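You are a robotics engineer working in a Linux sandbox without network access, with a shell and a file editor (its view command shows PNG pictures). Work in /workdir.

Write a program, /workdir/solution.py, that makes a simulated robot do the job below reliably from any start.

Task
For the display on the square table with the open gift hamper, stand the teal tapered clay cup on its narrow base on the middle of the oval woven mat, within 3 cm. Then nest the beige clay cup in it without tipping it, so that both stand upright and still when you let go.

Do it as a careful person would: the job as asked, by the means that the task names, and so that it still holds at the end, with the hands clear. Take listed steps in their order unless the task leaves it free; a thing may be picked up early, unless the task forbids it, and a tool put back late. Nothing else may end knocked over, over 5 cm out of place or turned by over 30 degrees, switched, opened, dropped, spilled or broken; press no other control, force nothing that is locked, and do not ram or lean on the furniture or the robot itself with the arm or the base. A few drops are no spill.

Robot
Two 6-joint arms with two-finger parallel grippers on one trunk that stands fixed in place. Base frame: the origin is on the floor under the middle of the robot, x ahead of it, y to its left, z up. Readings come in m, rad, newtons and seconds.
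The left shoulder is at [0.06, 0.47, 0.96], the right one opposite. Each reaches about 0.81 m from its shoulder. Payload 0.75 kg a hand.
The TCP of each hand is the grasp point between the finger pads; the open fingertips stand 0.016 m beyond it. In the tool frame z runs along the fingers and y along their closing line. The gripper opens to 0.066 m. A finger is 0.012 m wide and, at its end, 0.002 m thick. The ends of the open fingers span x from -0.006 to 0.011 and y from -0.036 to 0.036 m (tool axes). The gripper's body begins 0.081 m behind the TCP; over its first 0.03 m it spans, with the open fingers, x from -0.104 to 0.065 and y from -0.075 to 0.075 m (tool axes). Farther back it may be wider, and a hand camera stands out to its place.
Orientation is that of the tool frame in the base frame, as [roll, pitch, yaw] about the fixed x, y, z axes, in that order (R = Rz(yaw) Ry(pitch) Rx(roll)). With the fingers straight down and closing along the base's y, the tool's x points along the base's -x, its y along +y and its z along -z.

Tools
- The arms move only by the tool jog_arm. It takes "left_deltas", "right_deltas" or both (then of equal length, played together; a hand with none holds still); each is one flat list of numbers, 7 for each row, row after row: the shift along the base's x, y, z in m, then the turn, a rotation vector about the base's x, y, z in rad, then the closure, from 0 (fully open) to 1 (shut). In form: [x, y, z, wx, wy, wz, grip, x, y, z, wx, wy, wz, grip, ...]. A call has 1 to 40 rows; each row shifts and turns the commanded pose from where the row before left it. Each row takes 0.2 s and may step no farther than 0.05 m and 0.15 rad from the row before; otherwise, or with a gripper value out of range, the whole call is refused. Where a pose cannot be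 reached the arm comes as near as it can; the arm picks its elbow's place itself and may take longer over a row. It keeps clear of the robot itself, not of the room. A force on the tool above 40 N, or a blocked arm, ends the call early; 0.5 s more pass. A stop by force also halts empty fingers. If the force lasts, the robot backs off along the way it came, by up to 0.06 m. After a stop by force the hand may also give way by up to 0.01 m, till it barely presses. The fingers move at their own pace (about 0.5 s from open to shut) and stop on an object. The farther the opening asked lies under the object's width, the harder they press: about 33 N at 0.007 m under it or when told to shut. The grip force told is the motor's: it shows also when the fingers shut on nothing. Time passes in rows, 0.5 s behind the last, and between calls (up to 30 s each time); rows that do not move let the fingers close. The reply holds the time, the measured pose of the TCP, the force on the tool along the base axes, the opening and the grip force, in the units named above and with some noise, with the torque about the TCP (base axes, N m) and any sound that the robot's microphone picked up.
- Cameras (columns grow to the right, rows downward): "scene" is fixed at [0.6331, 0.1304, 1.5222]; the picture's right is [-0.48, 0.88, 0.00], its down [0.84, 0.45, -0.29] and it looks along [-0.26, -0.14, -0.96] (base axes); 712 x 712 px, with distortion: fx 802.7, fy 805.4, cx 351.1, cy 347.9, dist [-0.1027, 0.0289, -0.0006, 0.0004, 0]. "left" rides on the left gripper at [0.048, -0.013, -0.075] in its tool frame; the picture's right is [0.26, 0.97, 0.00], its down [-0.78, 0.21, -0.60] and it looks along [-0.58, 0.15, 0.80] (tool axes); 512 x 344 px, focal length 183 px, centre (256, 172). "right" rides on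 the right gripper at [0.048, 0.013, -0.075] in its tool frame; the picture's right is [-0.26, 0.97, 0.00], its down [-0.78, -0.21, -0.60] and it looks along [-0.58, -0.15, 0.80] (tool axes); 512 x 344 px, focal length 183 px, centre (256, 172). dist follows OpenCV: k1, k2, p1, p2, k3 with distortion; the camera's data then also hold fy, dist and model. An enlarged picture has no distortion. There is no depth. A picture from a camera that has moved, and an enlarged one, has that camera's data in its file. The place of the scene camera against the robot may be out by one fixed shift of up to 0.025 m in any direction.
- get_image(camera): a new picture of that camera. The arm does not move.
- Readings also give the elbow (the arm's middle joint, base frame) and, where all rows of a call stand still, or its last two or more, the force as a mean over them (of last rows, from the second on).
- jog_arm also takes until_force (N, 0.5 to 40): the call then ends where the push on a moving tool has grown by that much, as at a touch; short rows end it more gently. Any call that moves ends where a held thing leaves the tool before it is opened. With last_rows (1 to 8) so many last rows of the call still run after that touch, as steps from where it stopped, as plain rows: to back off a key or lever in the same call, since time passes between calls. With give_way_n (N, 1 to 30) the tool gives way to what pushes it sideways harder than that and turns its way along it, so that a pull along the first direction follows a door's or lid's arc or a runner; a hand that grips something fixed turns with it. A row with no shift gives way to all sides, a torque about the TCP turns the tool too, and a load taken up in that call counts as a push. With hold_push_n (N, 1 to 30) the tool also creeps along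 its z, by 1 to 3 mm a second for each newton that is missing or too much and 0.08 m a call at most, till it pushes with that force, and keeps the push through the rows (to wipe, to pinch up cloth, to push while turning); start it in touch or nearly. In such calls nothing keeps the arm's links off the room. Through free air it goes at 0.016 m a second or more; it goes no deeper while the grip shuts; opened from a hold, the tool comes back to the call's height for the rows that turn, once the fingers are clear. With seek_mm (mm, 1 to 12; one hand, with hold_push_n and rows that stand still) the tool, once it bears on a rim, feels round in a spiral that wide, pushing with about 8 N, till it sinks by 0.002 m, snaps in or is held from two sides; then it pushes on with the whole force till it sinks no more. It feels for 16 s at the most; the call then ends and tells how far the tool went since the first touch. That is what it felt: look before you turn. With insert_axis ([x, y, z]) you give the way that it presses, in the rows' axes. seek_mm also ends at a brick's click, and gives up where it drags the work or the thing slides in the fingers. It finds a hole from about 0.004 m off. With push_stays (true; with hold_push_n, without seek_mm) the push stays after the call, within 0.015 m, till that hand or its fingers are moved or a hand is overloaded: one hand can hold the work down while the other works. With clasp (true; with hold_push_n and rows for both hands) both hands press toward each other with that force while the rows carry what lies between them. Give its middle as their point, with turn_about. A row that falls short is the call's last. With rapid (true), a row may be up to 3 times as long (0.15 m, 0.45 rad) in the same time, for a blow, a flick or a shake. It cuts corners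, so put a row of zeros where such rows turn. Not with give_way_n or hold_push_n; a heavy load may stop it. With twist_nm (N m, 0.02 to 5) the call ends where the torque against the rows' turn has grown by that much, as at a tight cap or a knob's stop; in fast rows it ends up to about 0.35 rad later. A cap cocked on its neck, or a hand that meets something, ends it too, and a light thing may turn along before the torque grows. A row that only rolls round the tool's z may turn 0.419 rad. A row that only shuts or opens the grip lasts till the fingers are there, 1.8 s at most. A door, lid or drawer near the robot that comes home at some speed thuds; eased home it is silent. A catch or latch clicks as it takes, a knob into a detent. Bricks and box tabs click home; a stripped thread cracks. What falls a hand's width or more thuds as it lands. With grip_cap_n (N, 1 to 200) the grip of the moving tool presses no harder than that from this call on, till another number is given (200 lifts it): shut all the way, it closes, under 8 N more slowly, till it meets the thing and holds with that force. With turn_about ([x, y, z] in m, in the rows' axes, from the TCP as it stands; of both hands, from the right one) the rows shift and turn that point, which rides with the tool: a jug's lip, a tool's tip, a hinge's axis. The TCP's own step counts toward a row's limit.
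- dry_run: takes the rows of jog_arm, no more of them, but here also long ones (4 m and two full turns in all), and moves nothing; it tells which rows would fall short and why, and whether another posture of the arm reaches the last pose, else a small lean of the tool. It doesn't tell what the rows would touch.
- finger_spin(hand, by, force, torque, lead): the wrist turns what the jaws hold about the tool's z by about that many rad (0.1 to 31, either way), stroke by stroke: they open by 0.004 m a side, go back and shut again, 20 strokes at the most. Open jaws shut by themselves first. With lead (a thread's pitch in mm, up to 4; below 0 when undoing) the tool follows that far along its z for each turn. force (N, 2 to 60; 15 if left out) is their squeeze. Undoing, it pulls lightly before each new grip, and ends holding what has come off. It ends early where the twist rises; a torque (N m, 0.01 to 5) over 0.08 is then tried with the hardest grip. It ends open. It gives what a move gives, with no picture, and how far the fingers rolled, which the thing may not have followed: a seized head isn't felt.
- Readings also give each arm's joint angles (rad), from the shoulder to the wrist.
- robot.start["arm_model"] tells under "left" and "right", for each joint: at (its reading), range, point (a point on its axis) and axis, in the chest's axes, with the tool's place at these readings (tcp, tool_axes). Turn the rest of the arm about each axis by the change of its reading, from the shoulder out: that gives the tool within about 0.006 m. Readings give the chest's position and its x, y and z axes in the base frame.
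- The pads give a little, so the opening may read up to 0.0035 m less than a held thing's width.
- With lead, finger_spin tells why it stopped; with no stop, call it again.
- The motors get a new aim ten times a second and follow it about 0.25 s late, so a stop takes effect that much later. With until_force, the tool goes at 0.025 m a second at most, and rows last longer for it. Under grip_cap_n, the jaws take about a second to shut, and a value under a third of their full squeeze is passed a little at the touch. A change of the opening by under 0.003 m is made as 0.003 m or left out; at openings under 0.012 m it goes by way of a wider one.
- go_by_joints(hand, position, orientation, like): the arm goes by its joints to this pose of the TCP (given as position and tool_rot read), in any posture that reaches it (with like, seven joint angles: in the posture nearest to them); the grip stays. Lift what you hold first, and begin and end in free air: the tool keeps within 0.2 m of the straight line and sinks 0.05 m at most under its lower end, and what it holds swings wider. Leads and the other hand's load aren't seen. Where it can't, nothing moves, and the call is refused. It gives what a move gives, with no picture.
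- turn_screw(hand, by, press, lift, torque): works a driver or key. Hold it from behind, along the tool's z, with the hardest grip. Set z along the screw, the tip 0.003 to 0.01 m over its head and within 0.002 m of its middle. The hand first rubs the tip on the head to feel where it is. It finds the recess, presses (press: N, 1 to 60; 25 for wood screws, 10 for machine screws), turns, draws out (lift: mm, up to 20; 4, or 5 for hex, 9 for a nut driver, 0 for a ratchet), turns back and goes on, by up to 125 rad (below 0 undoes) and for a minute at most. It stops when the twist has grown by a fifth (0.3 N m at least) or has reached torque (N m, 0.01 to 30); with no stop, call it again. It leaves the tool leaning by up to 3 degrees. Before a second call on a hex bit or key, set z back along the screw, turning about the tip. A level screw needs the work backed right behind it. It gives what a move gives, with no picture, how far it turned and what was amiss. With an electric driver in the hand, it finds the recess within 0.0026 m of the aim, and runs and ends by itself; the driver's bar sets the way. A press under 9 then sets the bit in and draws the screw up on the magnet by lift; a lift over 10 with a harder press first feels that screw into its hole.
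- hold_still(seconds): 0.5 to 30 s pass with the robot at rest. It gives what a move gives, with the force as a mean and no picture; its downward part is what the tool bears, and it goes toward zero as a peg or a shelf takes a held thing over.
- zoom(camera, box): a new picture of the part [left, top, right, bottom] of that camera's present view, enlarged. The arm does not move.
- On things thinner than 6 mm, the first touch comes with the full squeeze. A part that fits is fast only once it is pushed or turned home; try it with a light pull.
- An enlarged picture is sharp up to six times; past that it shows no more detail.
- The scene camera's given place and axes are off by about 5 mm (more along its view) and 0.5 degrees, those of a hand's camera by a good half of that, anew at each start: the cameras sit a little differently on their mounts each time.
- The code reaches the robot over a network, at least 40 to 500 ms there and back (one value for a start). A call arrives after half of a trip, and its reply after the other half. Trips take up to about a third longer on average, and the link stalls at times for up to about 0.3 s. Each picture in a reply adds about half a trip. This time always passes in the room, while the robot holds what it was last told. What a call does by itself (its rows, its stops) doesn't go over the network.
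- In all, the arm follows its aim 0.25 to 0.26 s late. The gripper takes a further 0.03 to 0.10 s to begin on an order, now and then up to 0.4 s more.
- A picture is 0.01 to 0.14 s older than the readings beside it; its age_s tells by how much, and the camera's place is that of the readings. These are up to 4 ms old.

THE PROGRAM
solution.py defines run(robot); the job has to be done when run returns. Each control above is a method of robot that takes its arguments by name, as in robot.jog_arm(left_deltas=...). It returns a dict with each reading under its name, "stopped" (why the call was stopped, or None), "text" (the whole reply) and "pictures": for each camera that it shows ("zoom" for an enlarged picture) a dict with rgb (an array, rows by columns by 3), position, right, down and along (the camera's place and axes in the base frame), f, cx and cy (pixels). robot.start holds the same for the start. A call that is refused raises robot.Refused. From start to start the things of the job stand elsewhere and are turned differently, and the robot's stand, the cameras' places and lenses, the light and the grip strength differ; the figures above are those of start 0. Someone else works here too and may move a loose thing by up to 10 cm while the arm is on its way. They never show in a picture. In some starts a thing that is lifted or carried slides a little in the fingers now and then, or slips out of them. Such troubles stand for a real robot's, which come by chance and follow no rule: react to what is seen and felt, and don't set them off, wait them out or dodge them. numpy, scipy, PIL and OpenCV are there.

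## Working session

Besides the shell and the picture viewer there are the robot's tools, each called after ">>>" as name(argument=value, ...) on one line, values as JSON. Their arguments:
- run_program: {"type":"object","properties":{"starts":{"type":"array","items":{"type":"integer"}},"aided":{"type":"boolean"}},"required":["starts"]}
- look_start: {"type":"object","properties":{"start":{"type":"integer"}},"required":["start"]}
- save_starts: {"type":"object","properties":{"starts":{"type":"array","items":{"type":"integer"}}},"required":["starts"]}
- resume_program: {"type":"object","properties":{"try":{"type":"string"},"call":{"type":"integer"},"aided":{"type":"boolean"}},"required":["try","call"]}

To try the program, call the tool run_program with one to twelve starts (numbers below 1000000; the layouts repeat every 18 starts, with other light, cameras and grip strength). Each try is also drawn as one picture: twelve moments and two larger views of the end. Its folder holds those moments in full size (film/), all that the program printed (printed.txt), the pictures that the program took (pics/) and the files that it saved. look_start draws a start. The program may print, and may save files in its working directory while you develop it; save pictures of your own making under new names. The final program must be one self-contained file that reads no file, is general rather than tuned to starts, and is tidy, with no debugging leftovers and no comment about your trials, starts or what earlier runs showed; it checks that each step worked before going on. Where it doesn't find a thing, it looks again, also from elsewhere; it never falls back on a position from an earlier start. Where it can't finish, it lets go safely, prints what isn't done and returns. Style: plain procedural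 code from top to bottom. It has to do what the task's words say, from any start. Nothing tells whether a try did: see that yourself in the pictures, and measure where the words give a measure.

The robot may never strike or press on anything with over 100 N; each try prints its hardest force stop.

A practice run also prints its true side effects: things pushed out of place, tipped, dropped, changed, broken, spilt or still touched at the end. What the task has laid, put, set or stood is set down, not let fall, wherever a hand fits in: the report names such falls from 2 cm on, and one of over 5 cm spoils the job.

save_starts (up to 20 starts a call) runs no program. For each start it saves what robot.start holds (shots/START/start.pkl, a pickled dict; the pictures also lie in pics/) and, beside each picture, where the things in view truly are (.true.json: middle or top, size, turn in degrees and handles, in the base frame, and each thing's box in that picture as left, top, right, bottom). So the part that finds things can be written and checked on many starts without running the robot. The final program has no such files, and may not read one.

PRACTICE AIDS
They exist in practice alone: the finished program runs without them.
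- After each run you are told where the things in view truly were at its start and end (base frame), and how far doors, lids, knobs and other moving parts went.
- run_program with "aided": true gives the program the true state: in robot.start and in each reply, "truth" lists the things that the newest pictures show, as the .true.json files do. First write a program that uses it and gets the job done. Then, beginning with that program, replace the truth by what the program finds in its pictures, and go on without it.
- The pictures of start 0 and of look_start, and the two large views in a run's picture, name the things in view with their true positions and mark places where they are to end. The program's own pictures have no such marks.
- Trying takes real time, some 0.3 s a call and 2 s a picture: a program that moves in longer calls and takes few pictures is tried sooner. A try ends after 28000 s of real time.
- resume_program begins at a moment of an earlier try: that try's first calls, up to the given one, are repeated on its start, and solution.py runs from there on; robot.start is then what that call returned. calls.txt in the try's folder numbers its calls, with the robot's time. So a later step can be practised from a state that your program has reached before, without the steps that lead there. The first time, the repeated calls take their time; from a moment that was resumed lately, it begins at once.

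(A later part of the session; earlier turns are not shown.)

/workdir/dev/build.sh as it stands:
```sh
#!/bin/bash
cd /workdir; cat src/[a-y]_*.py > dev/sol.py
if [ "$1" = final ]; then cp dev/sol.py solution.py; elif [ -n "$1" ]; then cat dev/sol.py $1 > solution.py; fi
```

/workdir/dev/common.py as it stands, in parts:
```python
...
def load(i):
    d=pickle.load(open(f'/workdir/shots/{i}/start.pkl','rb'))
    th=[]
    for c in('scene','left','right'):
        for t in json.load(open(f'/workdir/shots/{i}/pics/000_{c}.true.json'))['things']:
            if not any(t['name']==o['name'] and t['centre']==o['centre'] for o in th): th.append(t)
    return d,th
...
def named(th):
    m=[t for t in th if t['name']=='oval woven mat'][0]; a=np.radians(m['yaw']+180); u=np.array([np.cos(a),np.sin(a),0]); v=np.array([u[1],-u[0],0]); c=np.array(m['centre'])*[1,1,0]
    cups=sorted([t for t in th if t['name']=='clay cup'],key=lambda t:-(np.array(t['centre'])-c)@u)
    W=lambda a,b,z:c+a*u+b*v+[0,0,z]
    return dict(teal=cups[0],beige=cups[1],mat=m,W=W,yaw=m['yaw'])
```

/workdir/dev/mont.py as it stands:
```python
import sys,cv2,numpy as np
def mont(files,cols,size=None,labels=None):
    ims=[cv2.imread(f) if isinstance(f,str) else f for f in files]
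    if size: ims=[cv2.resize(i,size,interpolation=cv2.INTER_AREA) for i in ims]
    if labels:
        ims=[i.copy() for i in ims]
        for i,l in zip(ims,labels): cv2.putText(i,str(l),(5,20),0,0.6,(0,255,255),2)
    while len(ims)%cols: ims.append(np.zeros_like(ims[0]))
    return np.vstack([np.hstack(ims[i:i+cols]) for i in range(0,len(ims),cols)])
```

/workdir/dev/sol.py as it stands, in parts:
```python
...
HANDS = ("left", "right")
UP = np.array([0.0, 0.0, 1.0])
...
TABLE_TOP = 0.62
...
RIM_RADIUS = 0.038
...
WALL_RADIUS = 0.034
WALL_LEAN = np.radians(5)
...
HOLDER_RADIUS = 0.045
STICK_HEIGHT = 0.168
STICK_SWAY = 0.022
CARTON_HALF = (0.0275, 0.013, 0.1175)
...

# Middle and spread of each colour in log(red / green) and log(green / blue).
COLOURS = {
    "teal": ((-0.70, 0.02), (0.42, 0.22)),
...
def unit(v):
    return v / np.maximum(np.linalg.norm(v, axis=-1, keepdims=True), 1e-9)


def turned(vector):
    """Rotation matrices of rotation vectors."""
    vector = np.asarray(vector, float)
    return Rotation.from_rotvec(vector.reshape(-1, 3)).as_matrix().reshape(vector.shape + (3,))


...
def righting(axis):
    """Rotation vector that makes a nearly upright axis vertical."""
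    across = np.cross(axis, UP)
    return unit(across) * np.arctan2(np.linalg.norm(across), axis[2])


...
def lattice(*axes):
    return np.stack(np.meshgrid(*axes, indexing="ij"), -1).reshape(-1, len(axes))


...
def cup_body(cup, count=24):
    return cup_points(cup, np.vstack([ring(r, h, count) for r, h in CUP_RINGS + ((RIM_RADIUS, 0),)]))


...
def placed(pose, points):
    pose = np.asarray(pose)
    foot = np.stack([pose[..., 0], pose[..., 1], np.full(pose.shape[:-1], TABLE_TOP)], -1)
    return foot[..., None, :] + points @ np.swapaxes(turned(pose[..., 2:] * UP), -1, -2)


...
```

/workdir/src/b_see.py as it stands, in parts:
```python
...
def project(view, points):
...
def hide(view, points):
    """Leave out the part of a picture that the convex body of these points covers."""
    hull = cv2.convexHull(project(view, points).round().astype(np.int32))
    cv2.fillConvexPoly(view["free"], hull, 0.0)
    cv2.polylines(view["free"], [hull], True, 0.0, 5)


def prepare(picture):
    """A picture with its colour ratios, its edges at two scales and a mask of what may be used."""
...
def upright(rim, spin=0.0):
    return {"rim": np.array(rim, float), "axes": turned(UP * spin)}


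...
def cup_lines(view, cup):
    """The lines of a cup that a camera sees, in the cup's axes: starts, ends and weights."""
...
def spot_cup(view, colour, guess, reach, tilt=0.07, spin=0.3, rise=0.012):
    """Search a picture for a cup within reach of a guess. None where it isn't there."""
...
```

View /workdir/view/h.png

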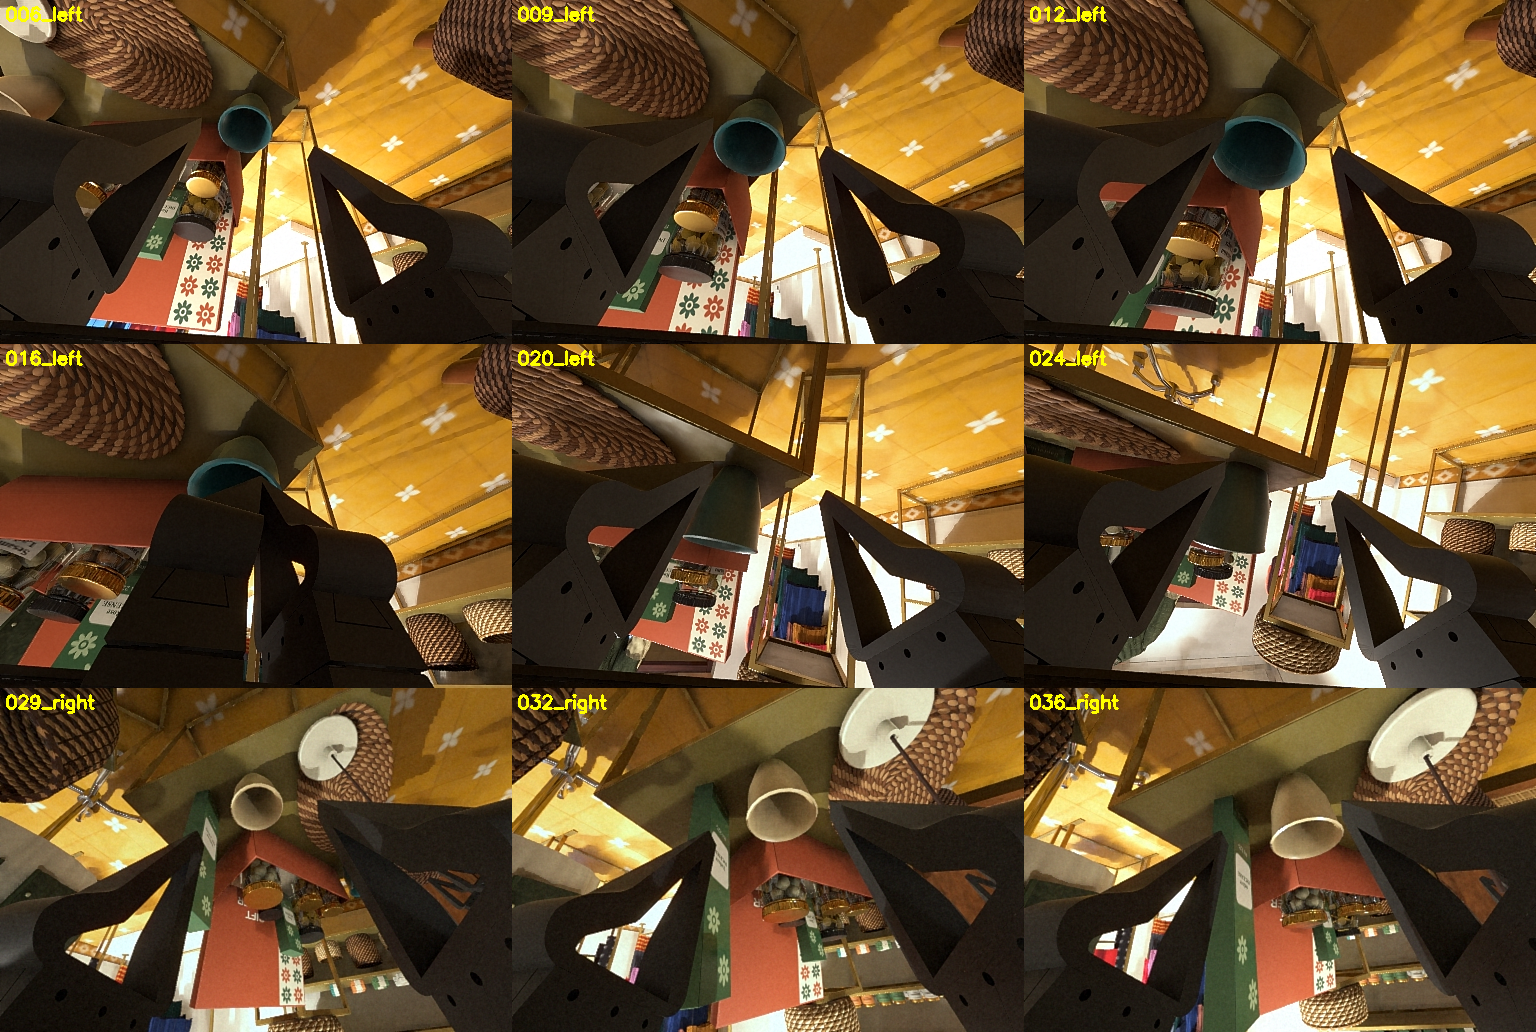

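```bash
cd /workdir; cat >> src/b_see.py <<'EOF'


# ---------------------------------------------------------------- the hand in its own picture

def hide_fingers(view, position, axes, opening):
    for side in (-1, 1):
        corners = np.vstack([lattice(x, side * (opening / 2 + np.array(y)), [z]) for z, x, y in FINGER_SECTIONS])
        hide(view, position + corners @ axes.T)
    view["free"][-36:] = 0
    view["free"][[0, -1]] = view["free"][:, [0, -1]] = 0
EOF
python - <<'EOF'
s=open('/workdir/src/a_head.py').read()
s=s.replace('''
# Middle and spread''','''
# A finger's sections in the tool's axes: z, span in x, span outward from the pad.
FINGER_SECTIONS = ((0.017, (-0.006, 0.011), (-0.001, 0.004)), (-0.03, (-0.012, 0.016), (-0.001, 0.027)),
                   (-0.06, (-0.016, 0.019), (-0.001, 0.035)))

# Middle and spread''')
open('/workdir/src/a_head.py','w').write(s)
EOF
dev/build.sh
cat > dev/t_fit.py <<'EOF'
from common import *
import sol as S, time
np.set_printoptions(suppress=True,linewidth=200,precision=1)
LOG=pickle.load(open('/workdir/runs/002_start0/log.pkl','rb'))
d,th=load(0); N=named(th)
def draw(view,cup,col=(0,255,0)):
    im=(np.clip((view['rgb']/255.)**0.6,0,1)*255).astype(np.uint8)[...,::-1].copy()
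    im[view['free']<0.5]//=2
    im=cv2.resize(im,None,fx=2,fy=2,interpolation=cv2.INTER_CUBIC)
    if cup is not None:
        a,b,w=S.cup_lines(view,cup)
        for p in S.project(view,cup['rim']+(a+b)/2@cup['axes'].T): cv2.circle(im,tuple(int(round(x)) for x in (p+0.5)*2-0.5),1,col,-1)
    return im
ims=[]
for tag,r in LOG:
    if tag=='go': last=r
    for k,p in r.get('pictures',{}).items():
        h=tag.split()[-1]
        if h=='scene': continue
        v=S.prepare(p); R=Rot.from_euler('xyz',last[h+'_tool_rot']).as_matrix(); P=np.array(last[h+'_position'])
        S.hide_fingers(v,P,R,last[h+'_grip_width'])
        col='teal' if h=='left' else 'beige'
        g=S.upright(np.array(N[col]['centre'])+[0,0,0.04],np.radians(N[col]['yaw']))
        t0=time.time(); c=S.spot_cup(v,col,g,0.03)
        if c is None: print(tag,'none')
        else: print(tag,(c['rim']-g['rim'])*1000,np.degrees(S.righting(c['axes'][:,2])),'%.2f seen %.2f sharp %.2f tint %.2f'%(c['value'],c['seen'],c['sharp'],c['tint']),'%.2fs'%(time.time()-t0),'dist %.3f'%np.linalg.norm(c['rim']-p['position']))
        im=draw(v,c)
        if k!='zoom': im=cv2.resize(im[100:444,256:768],None,fx=1,fy=1)
        else: im=cv2.resize(im,(512,344),interpolation=cv2.INTER_AREA)
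        ims.append(im)
cv2.imwrite('/workdir/view/h.png',mont(ims,4))
EOF
cd dev; OMP_NUM_THREADS=1 python t_fit.py
```

```text
left [ 10.5  -6.4 -11. ] [ 2.2  0.8 -0. ] 0.81 seen 1.00 sharp 1.06 tint 0.49 0.48s dist 0.276
left [ 2.8 -4.3 -1.3] [-2.9 -0.4  0. ] 0.90 seen 1.00 sharp 1.08 tint 0.46 0.47s dist 0.196
left [-0.7 -3.7 -1.1] [-2.1  1.7  0. ] 0.77 seen 0.81 sharp 0.95 tint 0.42 0.48s dist 0.146
zoom left [ 1.  -3.4 -2.8] [ 1.6  1.6 -0. ] 0.77 seen 0.85 sharp 1.29 tint 0.48 0.52s dist 0.148
left [-0.5 -1.6 -0.7] [-0.5  1.4  0. ] 0.48 seen 0.33 sharp 1.16 tint 0.76 0.49s dist 0.145
left none
zoom left none
left none
zoom left none
right [-6.4 -7.3  5.5] [ 1.6 -0.3  0. ] 1.04 seen 1.00 sharp 1.23 tint 0.77 0.44s dist 0.273
right [-9.8  2.7 -1.1] [ 0.7 -0.1  0. ] 1.09 seen 1.00 sharp 1.25 tint 0.65 0.44s dist 0.199
zoom right [-7.7  4.5 -4. ] [-1.8 -0.5  0. ] 0.97 seen 1.00 sharp 1.50 tint 0.67 0.45s dist 0.203
right [-13.6   9.6  -0.2] [-0.8 -0.1  0. ] 0.96 seen 0.80 sharp 1.28 tint 0.62 0.47s dist 0.192
zoom right [-10.6  12.5  -3.1] [-2.  -0.3  0. ] 0.88 seen 0.82 sharp 1.45 tint 0.63 0.48s dist 0.196
```

View /workdir/view/h.png

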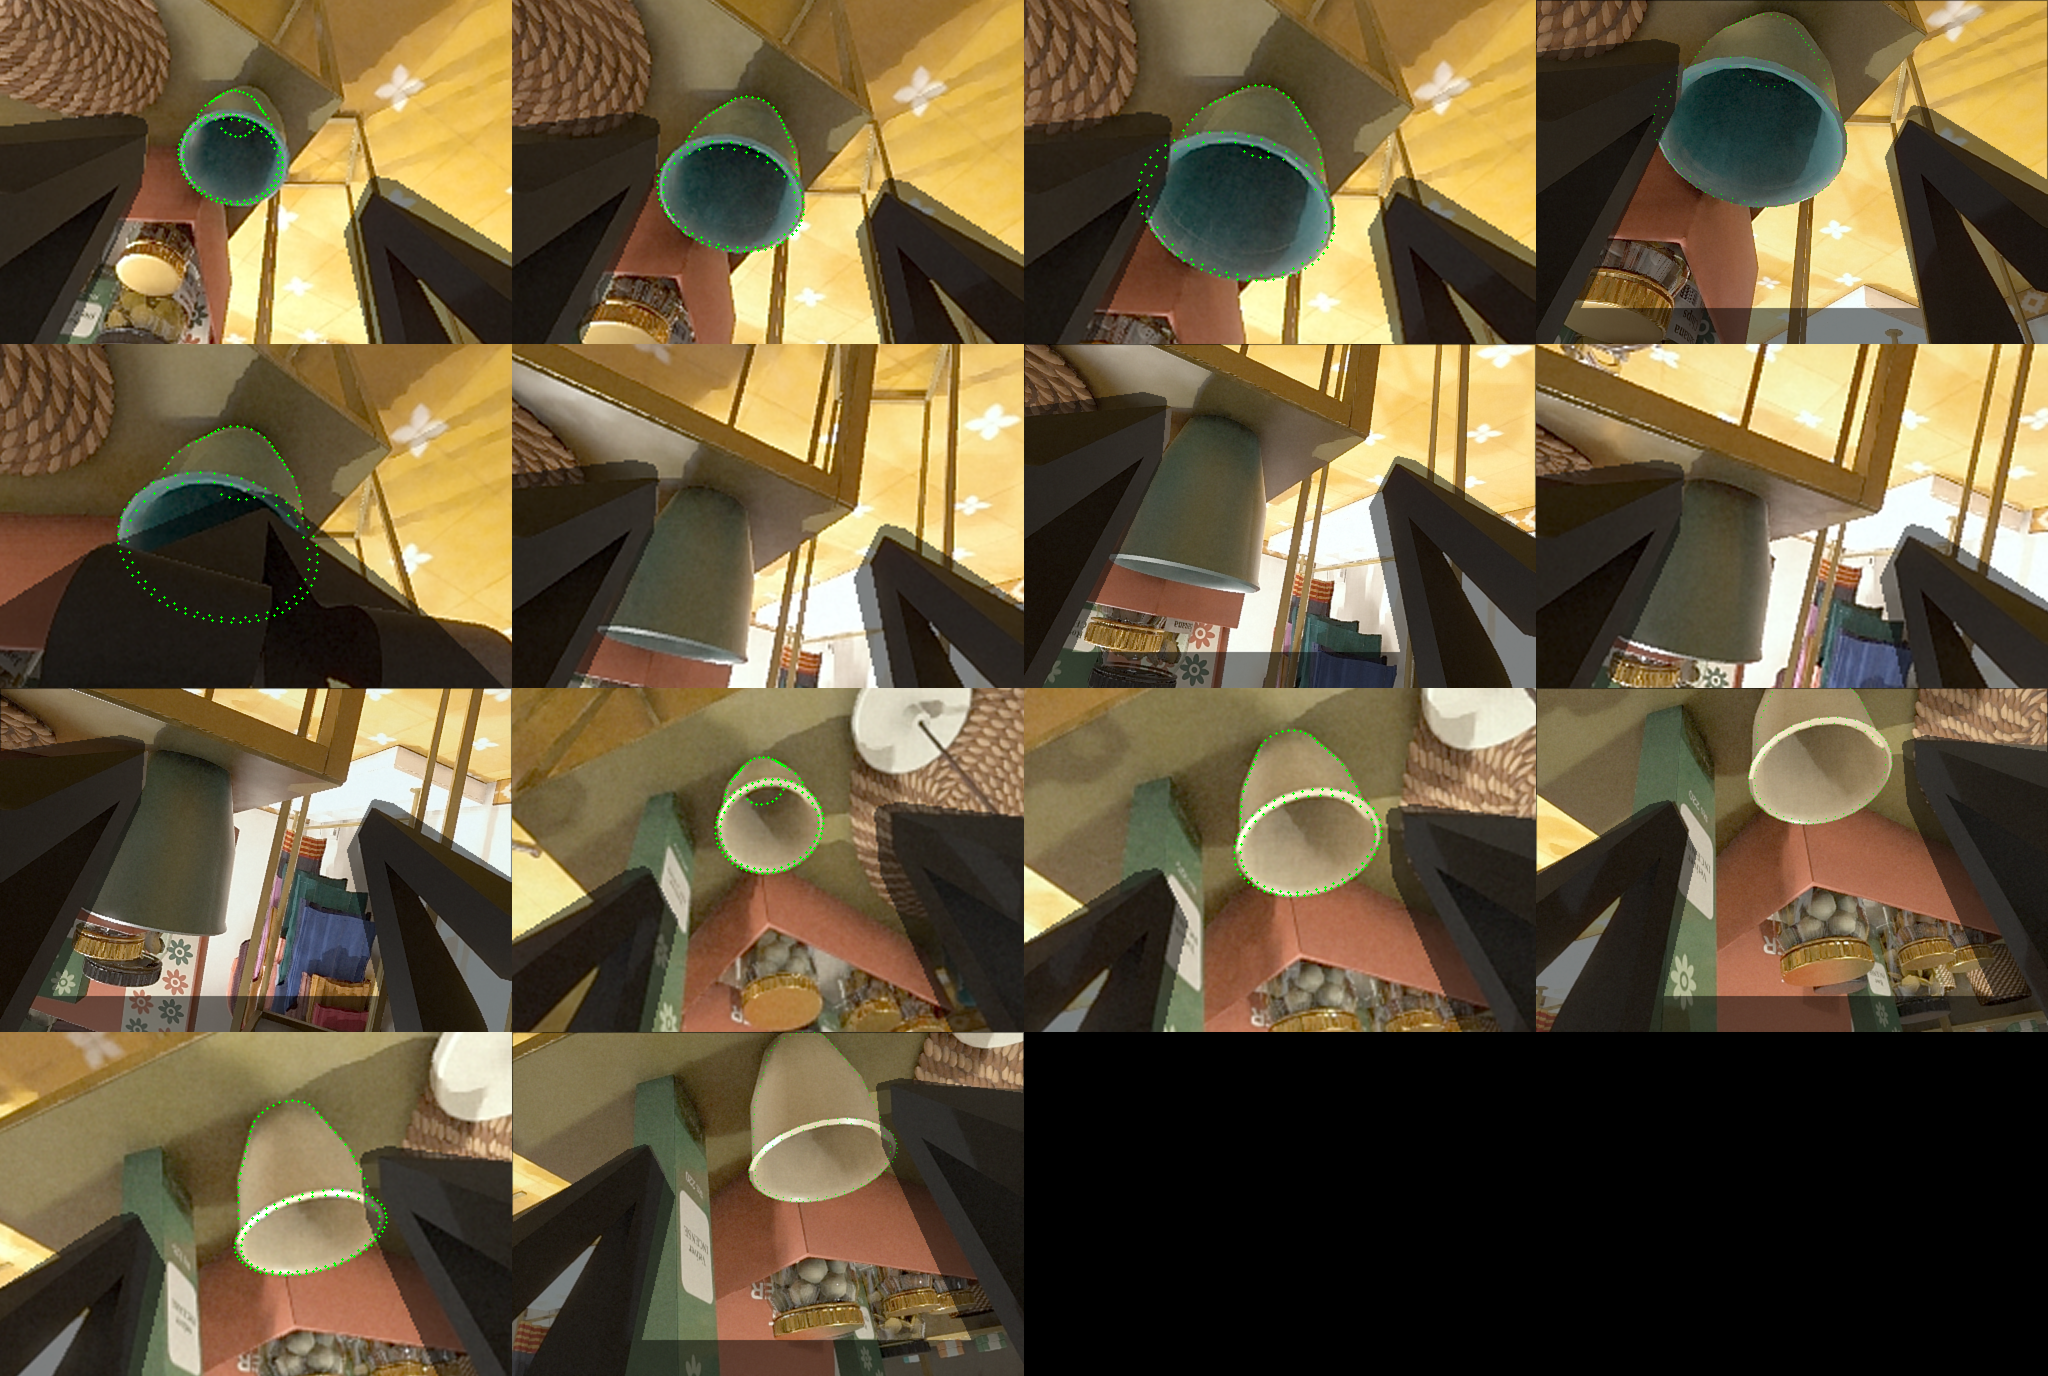

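```bash
cd /workdir; python - <<'EOF'
s=open('/workdir/src/a_head.py').read()
s=s.replace('''
# A finger's sections''','''
# Upright bodies to keep clear of: x and y on their thing, half sizes, rounding, height over the table.
COLUMNS = {
    "hamper": ((0, 0, 0.145, 0.1, 0, 0.105), (0, 0, 0.135, 0.09, 0, 0.15),
               (0, 0.0325, 0.135, 0.0675, 0, 0.21), (0, 0.0925, 0.148, 0.0425, 0, 0.285)),
    "carton": ((0, 0, *CARTON_HALF[:2], 0, 2 * CARTON_HALF[2]),),
    "holder": ((0, 0, 0, 0, HOLDER_RADIUS, 0.036), (0, 0, 0, 0, STICK_SWAY, STICK_HEIGHT)),
}
ROBOT_PLATE = (0, 0, 0, 0.17, 0.6, 0, 0.83)  # x, y, turn, half sizes, rounding, top

# The hand as balls in the tool's axes: x, y, z, radius. A finger's y counts from its pad.
FINGER_BALLS = ((0.002, 0.002, 0.011, 0.007), (0.002, 0.007, -0.01, 0.012),
                (0.002, 0.013, -0.03, 0.015), (0.001, 0.017, -0.055, 0.019))
BODY_BALLS = ([(x, y, -0.085, 0.018) for x in (-0.015, 0.007) for y in np.linspace(-0.06, 0.06, 6)]
              + [(x, 0, -0.107, 0.031) for x in (-0.088, -0.07)]
              + [(0.052, y, -0.08, 0.017) for y in (-0.012, 0.012)]
              + [(0, 0, z, 0.042) for z in (-0.12, -0.16, -0.2)])
FOREARM_RADIUS = 0.045
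FULL_OPENING = 0.066

# Choices for the motions, in m and rad.
OPENING = 0.044
GRIP_DEPTH = 0.007
HOVER = 0.09
LIFT = 0.028
TRAVEL_HEIGHT = 1.15  # of the wrist
PARK = (1.31, 0.28)  # the arm's inward turn and the wrist's distance from the shoulder

# A finger's sections''')
open('/workdir/src/a_head.py','w').write(s)
EOF
cat > src/c_plan.py <<'EOF'


# ---------------------------------------------------------------- reach and room
# A stance is where the wrist is (heading and distance from the shoulder, height) and its three joint angles.

def arm_sizes(start, hand):
    model = start["arm_model"][hand]
    shoulder, elbow, wrist = np.array(model["point"])[[1, 3, 5]]
    upper, fore, palm = np.linalg.norm([elbow - shoulder, wrist - elbow, model["tcp"] - wrist], axis=1)
    return {"shoulder": shoulder + start["chest position"], "upper": upper, "fore": fore, "palm": palm}


def forearm(arm, stance):
    """The wrist's place, the forearm's axes (z along it) and the upper arm's rise."""
    heading, out, height = stance[..., 0], stance[..., 1], stance[..., 2] - arm["shoulder"][2]
    span, slope = np.hypot(out, height), np.arctan2(height, out)
    rise, drop = (np.arccos(np.clip((a * a + span * span - b * b) / (2 * a * span), -1, 1))
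                  for a, b in ((arm["upper"], arm["fore"]), (arm["fore"], arm["upper"])))
    axes = turned(heading[..., None] * UP) @ turned((np.pi / 2 + drop - slope)[..., None] * [0, 1, 0])
    return arm["shoulder"] + np.stack([out * np.cos(heading), out * np.sin(heading), height], -1), axes, slope + rise


def stance_of(arm, position, axes):
    wrist = position - arm["palm"] * axes[..., 2]
    x, y, _ = np.moveaxis(wrist - arm["shoulder"], -1, 0)
    place = np.stack([np.arctan2(y, x), np.hypot(x, y), wrist[..., 2]], -1)
    m = np.swapaxes(forearm(arm, place)[1], -1, -2) @ axes
    return np.concatenate([place, np.stack([np.arctan2(m[..., 1, 2], m[..., 0, 2]), np.arccos(m[..., 2, 2].clip(-1, 1)),
                                            np.arctan2(m[..., 2, 1], -m[..., 2, 0])], -1)], -1)


def pose_of(arm, stance):
    wrist, axes, _ = forearm(arm, stance)
    axes = axes @ turned(stance[..., 3:4] * UP) @ turned(stance[..., 4:5] * [0, 1, 0]) @ turned(stance[..., 5:] * UP)
    return wrist + arm["palm"] * axes[..., 2], axes


def overhead(arm, position, axes):
    """The pose at travel height from which the hand comes down to a pose."""
    stance = stance_of(arm, position, axes)
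    stance[..., 1], stance[..., 2] = stance[..., 1].clip(0.28, 0.52), TRAVEL_HEIGHT
    return forearm(arm, stance)[0] + arm["palm"] * axes[..., 2]


def ease(arm, position, axes):
    """How far poses are, in rad, from the joints' limits, a stretched arm and a straight wrist."""
    stance = stance_of(arm, position, axes)
    _, out, height, roll, pitch, spin = np.moveaxis(stance, -1, 0)
    slack = arm["upper"] + arm["fore"] - np.hypot(out, height - arm["shoulder"][2])
    return np.min([forearm(arm, stance)[2] - 0.16, 8 * (slack - 0.012), 4 * (out - 0.14), 2.9 - abs(roll),
                   2.9 - abs(spin), pitch - 0.25, 2.15 - pitch], 0)


def obstacles(job, without):
    """Columns round all that stands on the table, but the named cups, and round the robot's plate."""
    columns = [ROBOT_PLATE]
    for name, parts in COLUMNS.items():
        if job["things"].get(name) is not None:
            pose = job["things"][name]
            for x, y, *sizes, top in parts:
                columns.append((*placed(pose, np.array([[x, y, 0]]))[0, :2], pose[2], *sizes, TABLE_TOP + top))
    for colour, cup in job["cups"].items():
        if colour not in without:
            columns.append((*cup["rim"][:2], 0, 0, 0, RIM_RADIUS, cup["rim"][2]))
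    return np.array(columns)


def room(columns, middles, radii):
    """The least gap between a group of balls and the columns."""
    x, y, turn, half_x, half_y, rounding, top = columns.T
    dx, dy = middles[..., :1] - x, middles[..., 1:2] - y
    along = abs(dx * np.cos(turn) + dy * np.sin(turn)) - half_x
    across = abs(dy * np.cos(turn) - dx * np.sin(turn)) - half_y
    beside = np.hypot(along.clip(0), across.clip(0)) + np.maximum(along, across).clip(max=0) - rounding
    over = middles[..., 2:] - top
    gap = np.hypot(beside.clip(0), over.clip(0)) + np.maximum(beside, over).clip(max=0)
    return (gap.min(-1) - radii).min(-1)


def hand_room(columns, arm, position, axes, opening):
    fingers = np.array(FINGER_BALLS) + [0, opening / 2, 0, 0]
    balls = np.vstack([fingers, fingers * [1, -1, 1, 1], BODY_BALLS])
    middles = position[..., None, :] + balls[:, :3] @ np.swapaxes(axes, -1, -2)
    wrist, along, _ = forearm(arm, stance_of(arm, position, axes))
    sleeve = wrist[..., None, :] - np.linspace(0.05, 0.25, 5)[:, None] * along[..., None, :, 2]
    return np.minimum(room(columns, middles, balls[:, 3]), room(columns, sleeve, FOREARM_RADIUS))


def cup_room(columns, rim):
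    """The gap beside and under an upright cup."""
    return room(columns, rim[..., None, :] + cup_body(upright(np.zeros(3)), 16), 0.0)


def strain(gap, leeway):
    """A cost that rises as room and reach run out; from FORBIDDEN on, the motion is not to be made."""
    return ((1 - gap / 0.035).clip(0) ** 2 * 3 + (1 - leeway / 0.3).clip(0) ** 2
            + FORBIDDEN * ((gap < 0.003) | (leeway < 0)))


# ---------------------------------------------------------------- plans
# A cup is wider than the gripper, so it is taken by its wall. A grip is the side of the hand that
# the cup is on, the hand's tilt about its closing line, and its heading.

def pinch(rim, side, tilt, heading):
    side, tilt, heading = (np.asarray(value, float)[..., None] for value in (side, tilt, heading))
    level = turned(heading * UP)
    axes = level @ turned(side * [WALL_LEAN, 0, 0]) @ turned((np.pi - tilt) * [0, 1, 0])
    return rim - side * WALL_RADIUS * level[..., 1] - GRIP_DEPTH * UP, axes


def visit_cost(columns, arm, position, axes):
    """Cost of coming down to poses from travel height with open fingers."""
    hover = position + HOVER * UP
    line = np.concatenate([np.linspace(position, hover, 4), np.linspace(hover, overhead(arm, hover, axes), 6)[1:]])
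    axes = np.broadcast_to(axes, line.shape + (3,))
    return strain(hand_room(columns, arm, line, axes, OPENING).min(0), ease(arm, line, axes).min(0))


def carry_way(start, end, lift, bow):
    """Places of a cup's rim from over its start to over its end, and the share of the way at each."""
    first, last = start + lift * UP, end.copy()
    last[2] = max(last[2], first[2])
    middle = (first + last) / 2 * [1, 1, 0] + last[2] * UP + bow * unit(np.cross(UP, end - start))
    way = np.vstack([np.linspace(first, middle, 5), np.linspace(middle, last, 5)[1:]])
    return way, np.linspace(0, 1, len(way))


def plan_move(job, colour, end, over, hands=HANDS):
    """The cheapest way to take a cup, carry its rim to a place over the end and set it down there."""
    start = job["cups"][colour]["rim"]
    columns = obstacles(job, [colour])
    ways = [carry_way(start, end + over * UP, lift, bow) + (12 * lift + 10 * abs(bow),)
            for lift in (LIFT, 0.06, 0.1, 0.18) for bow in (0, -0.02, 0.02, -0.04, 0.04)]
    ways = [(way, shares, cost + (1 - cup_room(columns, way[1:-2]).min() / 0.02).clip(0) ** 2 * 6)
            for way, shares, cost in ways]
    ways = sorted(ways, key=lambda way: way[2])[:4]
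    headings = np.radians(np.arange(-180, 180, 10))
    grips = lattice([-1, 1], np.radians([-30, -20, -10, 0, 10, 20, 30, 40]), headings)
    turns = (headings[None] - headings[:, None] + np.pi) % (2 * np.pi) - np.pi
    options = []
    for hand in hands:
        arm = job["arms"][hand]
        take, leave = (visit_cost(columns, arm, *pinch(rim, *grips.T)).reshape(-1, len(headings)) for rim in (start, end))
        side, tilt, _ = grips[::len(headings)].T
        liking = 4 * (tilt - 0.2) ** 2 + 0.15 * (side * (1 if hand == "left" else -1) < 0)
        cost = liking[:, None, None] + take[:, :, None] + leave[:, None, :] + 0.4 * turns ** 2
        for k, a, b in zip(*np.unravel_index(np.argsort(cost, None)[:25], cost.shape)):
            for way, shares, way_cost in ways:
                poses = pinch(way, side[k], tilt[k], headings[a] + shares * turns[a, b])
                total = cost[k, a, b] + way_cost + strain(hand_room(columns, arm, *poses, 0.0).min(), ease(arm, *poses).min())
                total += FORBIDDEN * (abs(np.diff(stance_of(arm, *poses)[:, 3:], axis=0)).max() > 0.7)
                options.append({"cost": total, "hand": hand, "grip": (side[k], tilt[k], headings[a]),
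                                "turn": turns[a, b], "way": way, "shares": shares})
    best = min(options, key=lambda option: option["cost"])
    return best if best["cost"] < FORBIDDEN else None
EOF
sed -i 's/^LIFT = 0.028/LIFT = 0.028\nFORBIDDEN = 100/' src/a_head.py
dev/build.sh
cat > dev/t_plan.py <<'EOF'
from common import *
import sol as S, time
np.set_printoptions(suppress=True,linewidth=200,precision=3)
def mkjob(i):
    d,th=load(i); N=named(th); W=N['W']; y=np.radians(N['yaw'])
    job=dict(arms={h:S.arm_sizes(d,h) for h in S.HANDS},
      things=dict(hamper=np.r_[W(.15,.19,0)[:2],y+np.radians(33)],mat=np.r_[W(0,0,0)[:2],y],carton=np.r_[W(-.093,.247,0)[:2],y-np.radians(8)],holder=np.r_[W(-.106,.027,0)[:2],0]),
      cups={c:S.upright(np.r_[N[c]['centre'][:2],.701]) for c in('teal','beige')})
    return d,N,job
def show(job,col,end,over):
    t0=time.time(); p=S.plan_move(job,col,end,over)
    if p is None: return 'NONE'
    arm=job['arms'][p['hand']]; cols=S.obstacles(job,[col]); s,t,h=p['grip']
    a=S.pinch(job['cups'][col]['rim'],s,t,h); b=S.pinch(end,s,t,h+p['turn']); w=S.pinch(p['way'],s,t,h+p['shares']*p['turn'])
    return '%5.2f %-5s s%+d tilt %3.0f head %4.0f turn %4.0f | room %3.0f %3.0f %3.0f cup %3.0f | ease %.2f %.2f %.2f lift %.2f %.1fs'%(p['cost'],p['hand'],s,*np.degrees([t,h,p['turn']]),
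      1000*S.hand_room(cols,arm,*a,S.OPENING),1000*S.hand_room(cols,arm,*b,S.OPENING),1000*S.hand_room(cols,arm,*w,0).min(),1000*S.cup_room(cols,p['way']).min(),S.ease(arm,*a),S.ease(arm,*b),S.ease(arm,*w).min(),p['way'][0,2]-.701,time.time()-t0)
if __name__=='__main__':
  for i in range(18):
    d,N,job=mkjob(i)
    if i==0:
        for h in S.HANDS:
            P=np.array(d[h+'_position']); R=Rot.from_euler('xyz',d[h+'_tool_rot']).as_matrix(); st=S.stance_of(job['arms'][h],P,R); q,Q=S.pose_of(job['arms'][h],st)
            print(st,d[h+'_joint angles'],q-P,np.abs(Q-R).max())
    m=np.r_[job['things']['mat'][:2],.707]
    print('%2d'%i,'teal ',show(job,'teal',m,0.022))
    job['cups']['teal']=S.upright(m)
    print('   beige',show(job,'beige',m+[0,0,.036],0.081-.036+.018))
EOF
cd dev; OMP_NUM_THREADS=1 python t_plan.py
```

```text
[-0.587  0.441  1.12  -0.002  1.236 -0.586] [0.588, 0.351, 0.0, 1.567, 0.002, 1.236, 0.586] [-0.  0.  0.] 2.320734750205222e-16
[ 0.917  0.458  1.174 -0.001  1.43   0.915] [0.916, 0.36, 0.0, 1.365, 0.0, 1.431, 0.915] [ 0. -0.  0.] 2.220446049250313e-16
 0 teal   1.18 left  s-1 tilt  20 head   10 turn  -10 | room  39  38  40 cup  10 | ease 0.21 0.22 0.25 lift 0.03 0.4s
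   beige  3.17 right s+1 tilt -10 head  -80 turn   10 | room  24  14  23 cup  18 | ease 0.33 0.21 0.33 lift 0.03 0.4s
 1 teal   1.27 left  s-1 tilt  20 head   10 turn  -10 | room  38  38  40 cup   9 | ease 0.17 0.24 0.23 lift 0.03 0.4s
   beige  4.31 right s-1 tilt  30 head   90 turn  -40 | room  22  10  22 cup  18 | ease 0.25 0.10 0.22 lift 0.03 0.4s
 2 teal   0.91 left  s+1 tilt  20 head -100 turn  -20 | room  41  38  54 cup  10 | ease 0.24 0.29 0.31 lift 0.03 0.4s
   beige  3.89 right s+1 tilt -10 head -110 turn   40 | room  28  14  27 cup  18 | ease 0.25 0.10 0.14 lift 0.03 0.4s
 3 teal   0.90 right s-1 tilt  20 head  -70 turn  -20 | room  41  57  49 cup  10 | ease 0.24 0.29 0.30 lift 0.03 0.4s
   beige  5.82 right s-1 tilt  30 head -100 turn    0 | room  11  14  14 cup  18 | ease 0.01 0.45 0.29 lift 0.06 0.4s
 4 teal   1.19 left  s+1 tilt  30 head  -70 turn  -10 | room  51  34  51 cup  19 | ease 0.19 0.18 0.20 lift 0.03 0.4s
   beige  3.05 right s+1 tilt   0 head  -70 turn   10 | room  27  13  19 cup  18 | ease 0.38 0.18 0.26 lift 0.03 0.4s
 5 teal   0.85 left  s-1 tilt  20 head    0 turn  -10 | room  60  43  46 cup  25 | ease 0.21 0.19 0.24 lift 0.03 0.4s
   beige  3.21 right s-1 tilt  10 head   80 turn  -10 | room  23  11  19 cup  18 | ease 0.30 0.17 0.25 lift 0.03 0.4s
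 6 teal   1.63 left  s-1 tilt  30 head  -20 turn  -30 | room  33  37  29 cup   9 | ease 0.41 0.20 0.29 lift 0.03 0.4s
   beige  2.95 left  s+1 tilt -10 head  -40 turn   10 | room  26  13  28 cup  18 | ease 0.43 0.24 0.47 lift 0.03 0.4s
 7 teal   0.92 left  s+1 tilt  20 head -100 turn  -20 | room  40  38  54 cup  10 | ease 0.24 0.29 0.31 lift 0.03 0.4s
   beige  4.30 right s+1 tilt -10 head -110 turn   40 | room  21  14  21 cup  18 | ease 0.26 0.11 0.15 lift 0.03 0.4s
 8 teal   1.40 left  s-1 tilt  20 head    0 turn  -10 | room  40  43  46 cup  10 | ease 0.16 0.19 0.23 lift 0.03 0.4s
   beige  3.03 right s+1 tilt   0 head  -70 turn   10 | room  27  13  20 cup  18 | ease 0.38 0.17 0.24 lift 0.03 0.4s
 9 teal   0.91 left  s-1 tilt  20 head   10 turn  -10 | room  56  38  40 cup  22 | ease 0.18 0.20 0.24 lift 0.03 0.4s
   beige  3.55 right s-1 tilt  20 head    0 turn   50 | room  24  13  23 cup  17 | ease 0.24 0.11 0.19 lift 0.06 0.4s
10 teal   0.81 left  s-1 tilt  20 head    0 turn  -10 | room  61  43  46 cup  26 | ease 0.21 0.20 0.25 lift 0.03 0.4s
   beige  3.70 right s+1 tilt -10 head  -80 turn   10 | room  23  14  22 cup  18 | ease 0.32 0.13 0.18 lift 0.03 0.4s
11 teal   0.88 left  s-1 tilt  20 head   10 turn  -10 | room  50  38  40 cup  20 | ease 0.19 0.20 0.25 lift 0.03 0.4s
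   beige  3.41 right s-1 tilt -10 head  150 turn   40 | room  26  14  26 cup  18 | ease 0.31 0.12 0.16 lift 0.03 0.4s
12 teal   0.98 left  s+1 tilt  20 head  -90 turn  -20 | room  41  30  47 cup   9 | ease 0.24 0.27 0.31 lift 0.03 0.4s
   beige  3.32 right s+1 tilt   0 head  -70 turn   10 | room  30  13  17 cup  18 | ease 0.35 0.15 0.20 lift 0.03 0.4s
13 teal   0.93 left  s+1 tilt  20 head -100 turn  -20 | room  41  38  54 cup  10 | ease 0.23 0.29 0.30 lift 0.03 0.4s
   beige  4.02 right s-1 tilt -10 head  150 turn   40 | room  30  14  30 cup  18 | ease 0.31 0.04 0.06 lift 0.03 0.4s
14 teal   0.54 left  s+1 tilt  20 head -100 turn  -20 | room  64  38  54 cup  20 | ease 0.24 0.25 0.30 lift 0.03 0.4s
   beige  3.28 right s-1 tilt  20 head  110 turn  -60 | room  22  13  26 cup  18 | ease 0.34 0.19 0.30 lift 0.03 0.4s
15 teal   0.53 left  s+1 tilt  20 head -100 turn  -10 | room  59  30  47 cup  28 | ease 0.26 0.25 0.31 lift 0.03 0.4s
   beige  3.25 right s+1 tilt   0 head  -70 turn   10 | room  28  13  18 cup  18 | ease 0.37 0.15 0.21 lift 0.03 0.4s
16 teal   1.47 left  s-1 tilt  20 head   10 turn  -10 | room  39  38  40 cup  10 | ease 0.14 0.20 0.21 lift 0.03 0.4s
   beige  3.80 right s-1 tilt  30 head   90 turn  -40 | room  28  10  22 cup  18 | ease 0.24 0.16 0.22 lift 0.03 0.4s
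17 teal   1.15 left  s+1 tilt  30 head  -70 turn  -10 | room  58  34  51 cup  26 | ease 0.17 0.20 0.22 lift 0.03 0.4s
   beige  4.51 right s-1 tilt  30 head   80 turn  -40 | room  20  14  20 cup  18 | ease 0.19 0.08 0.18 lift 0.03 0.4s
```

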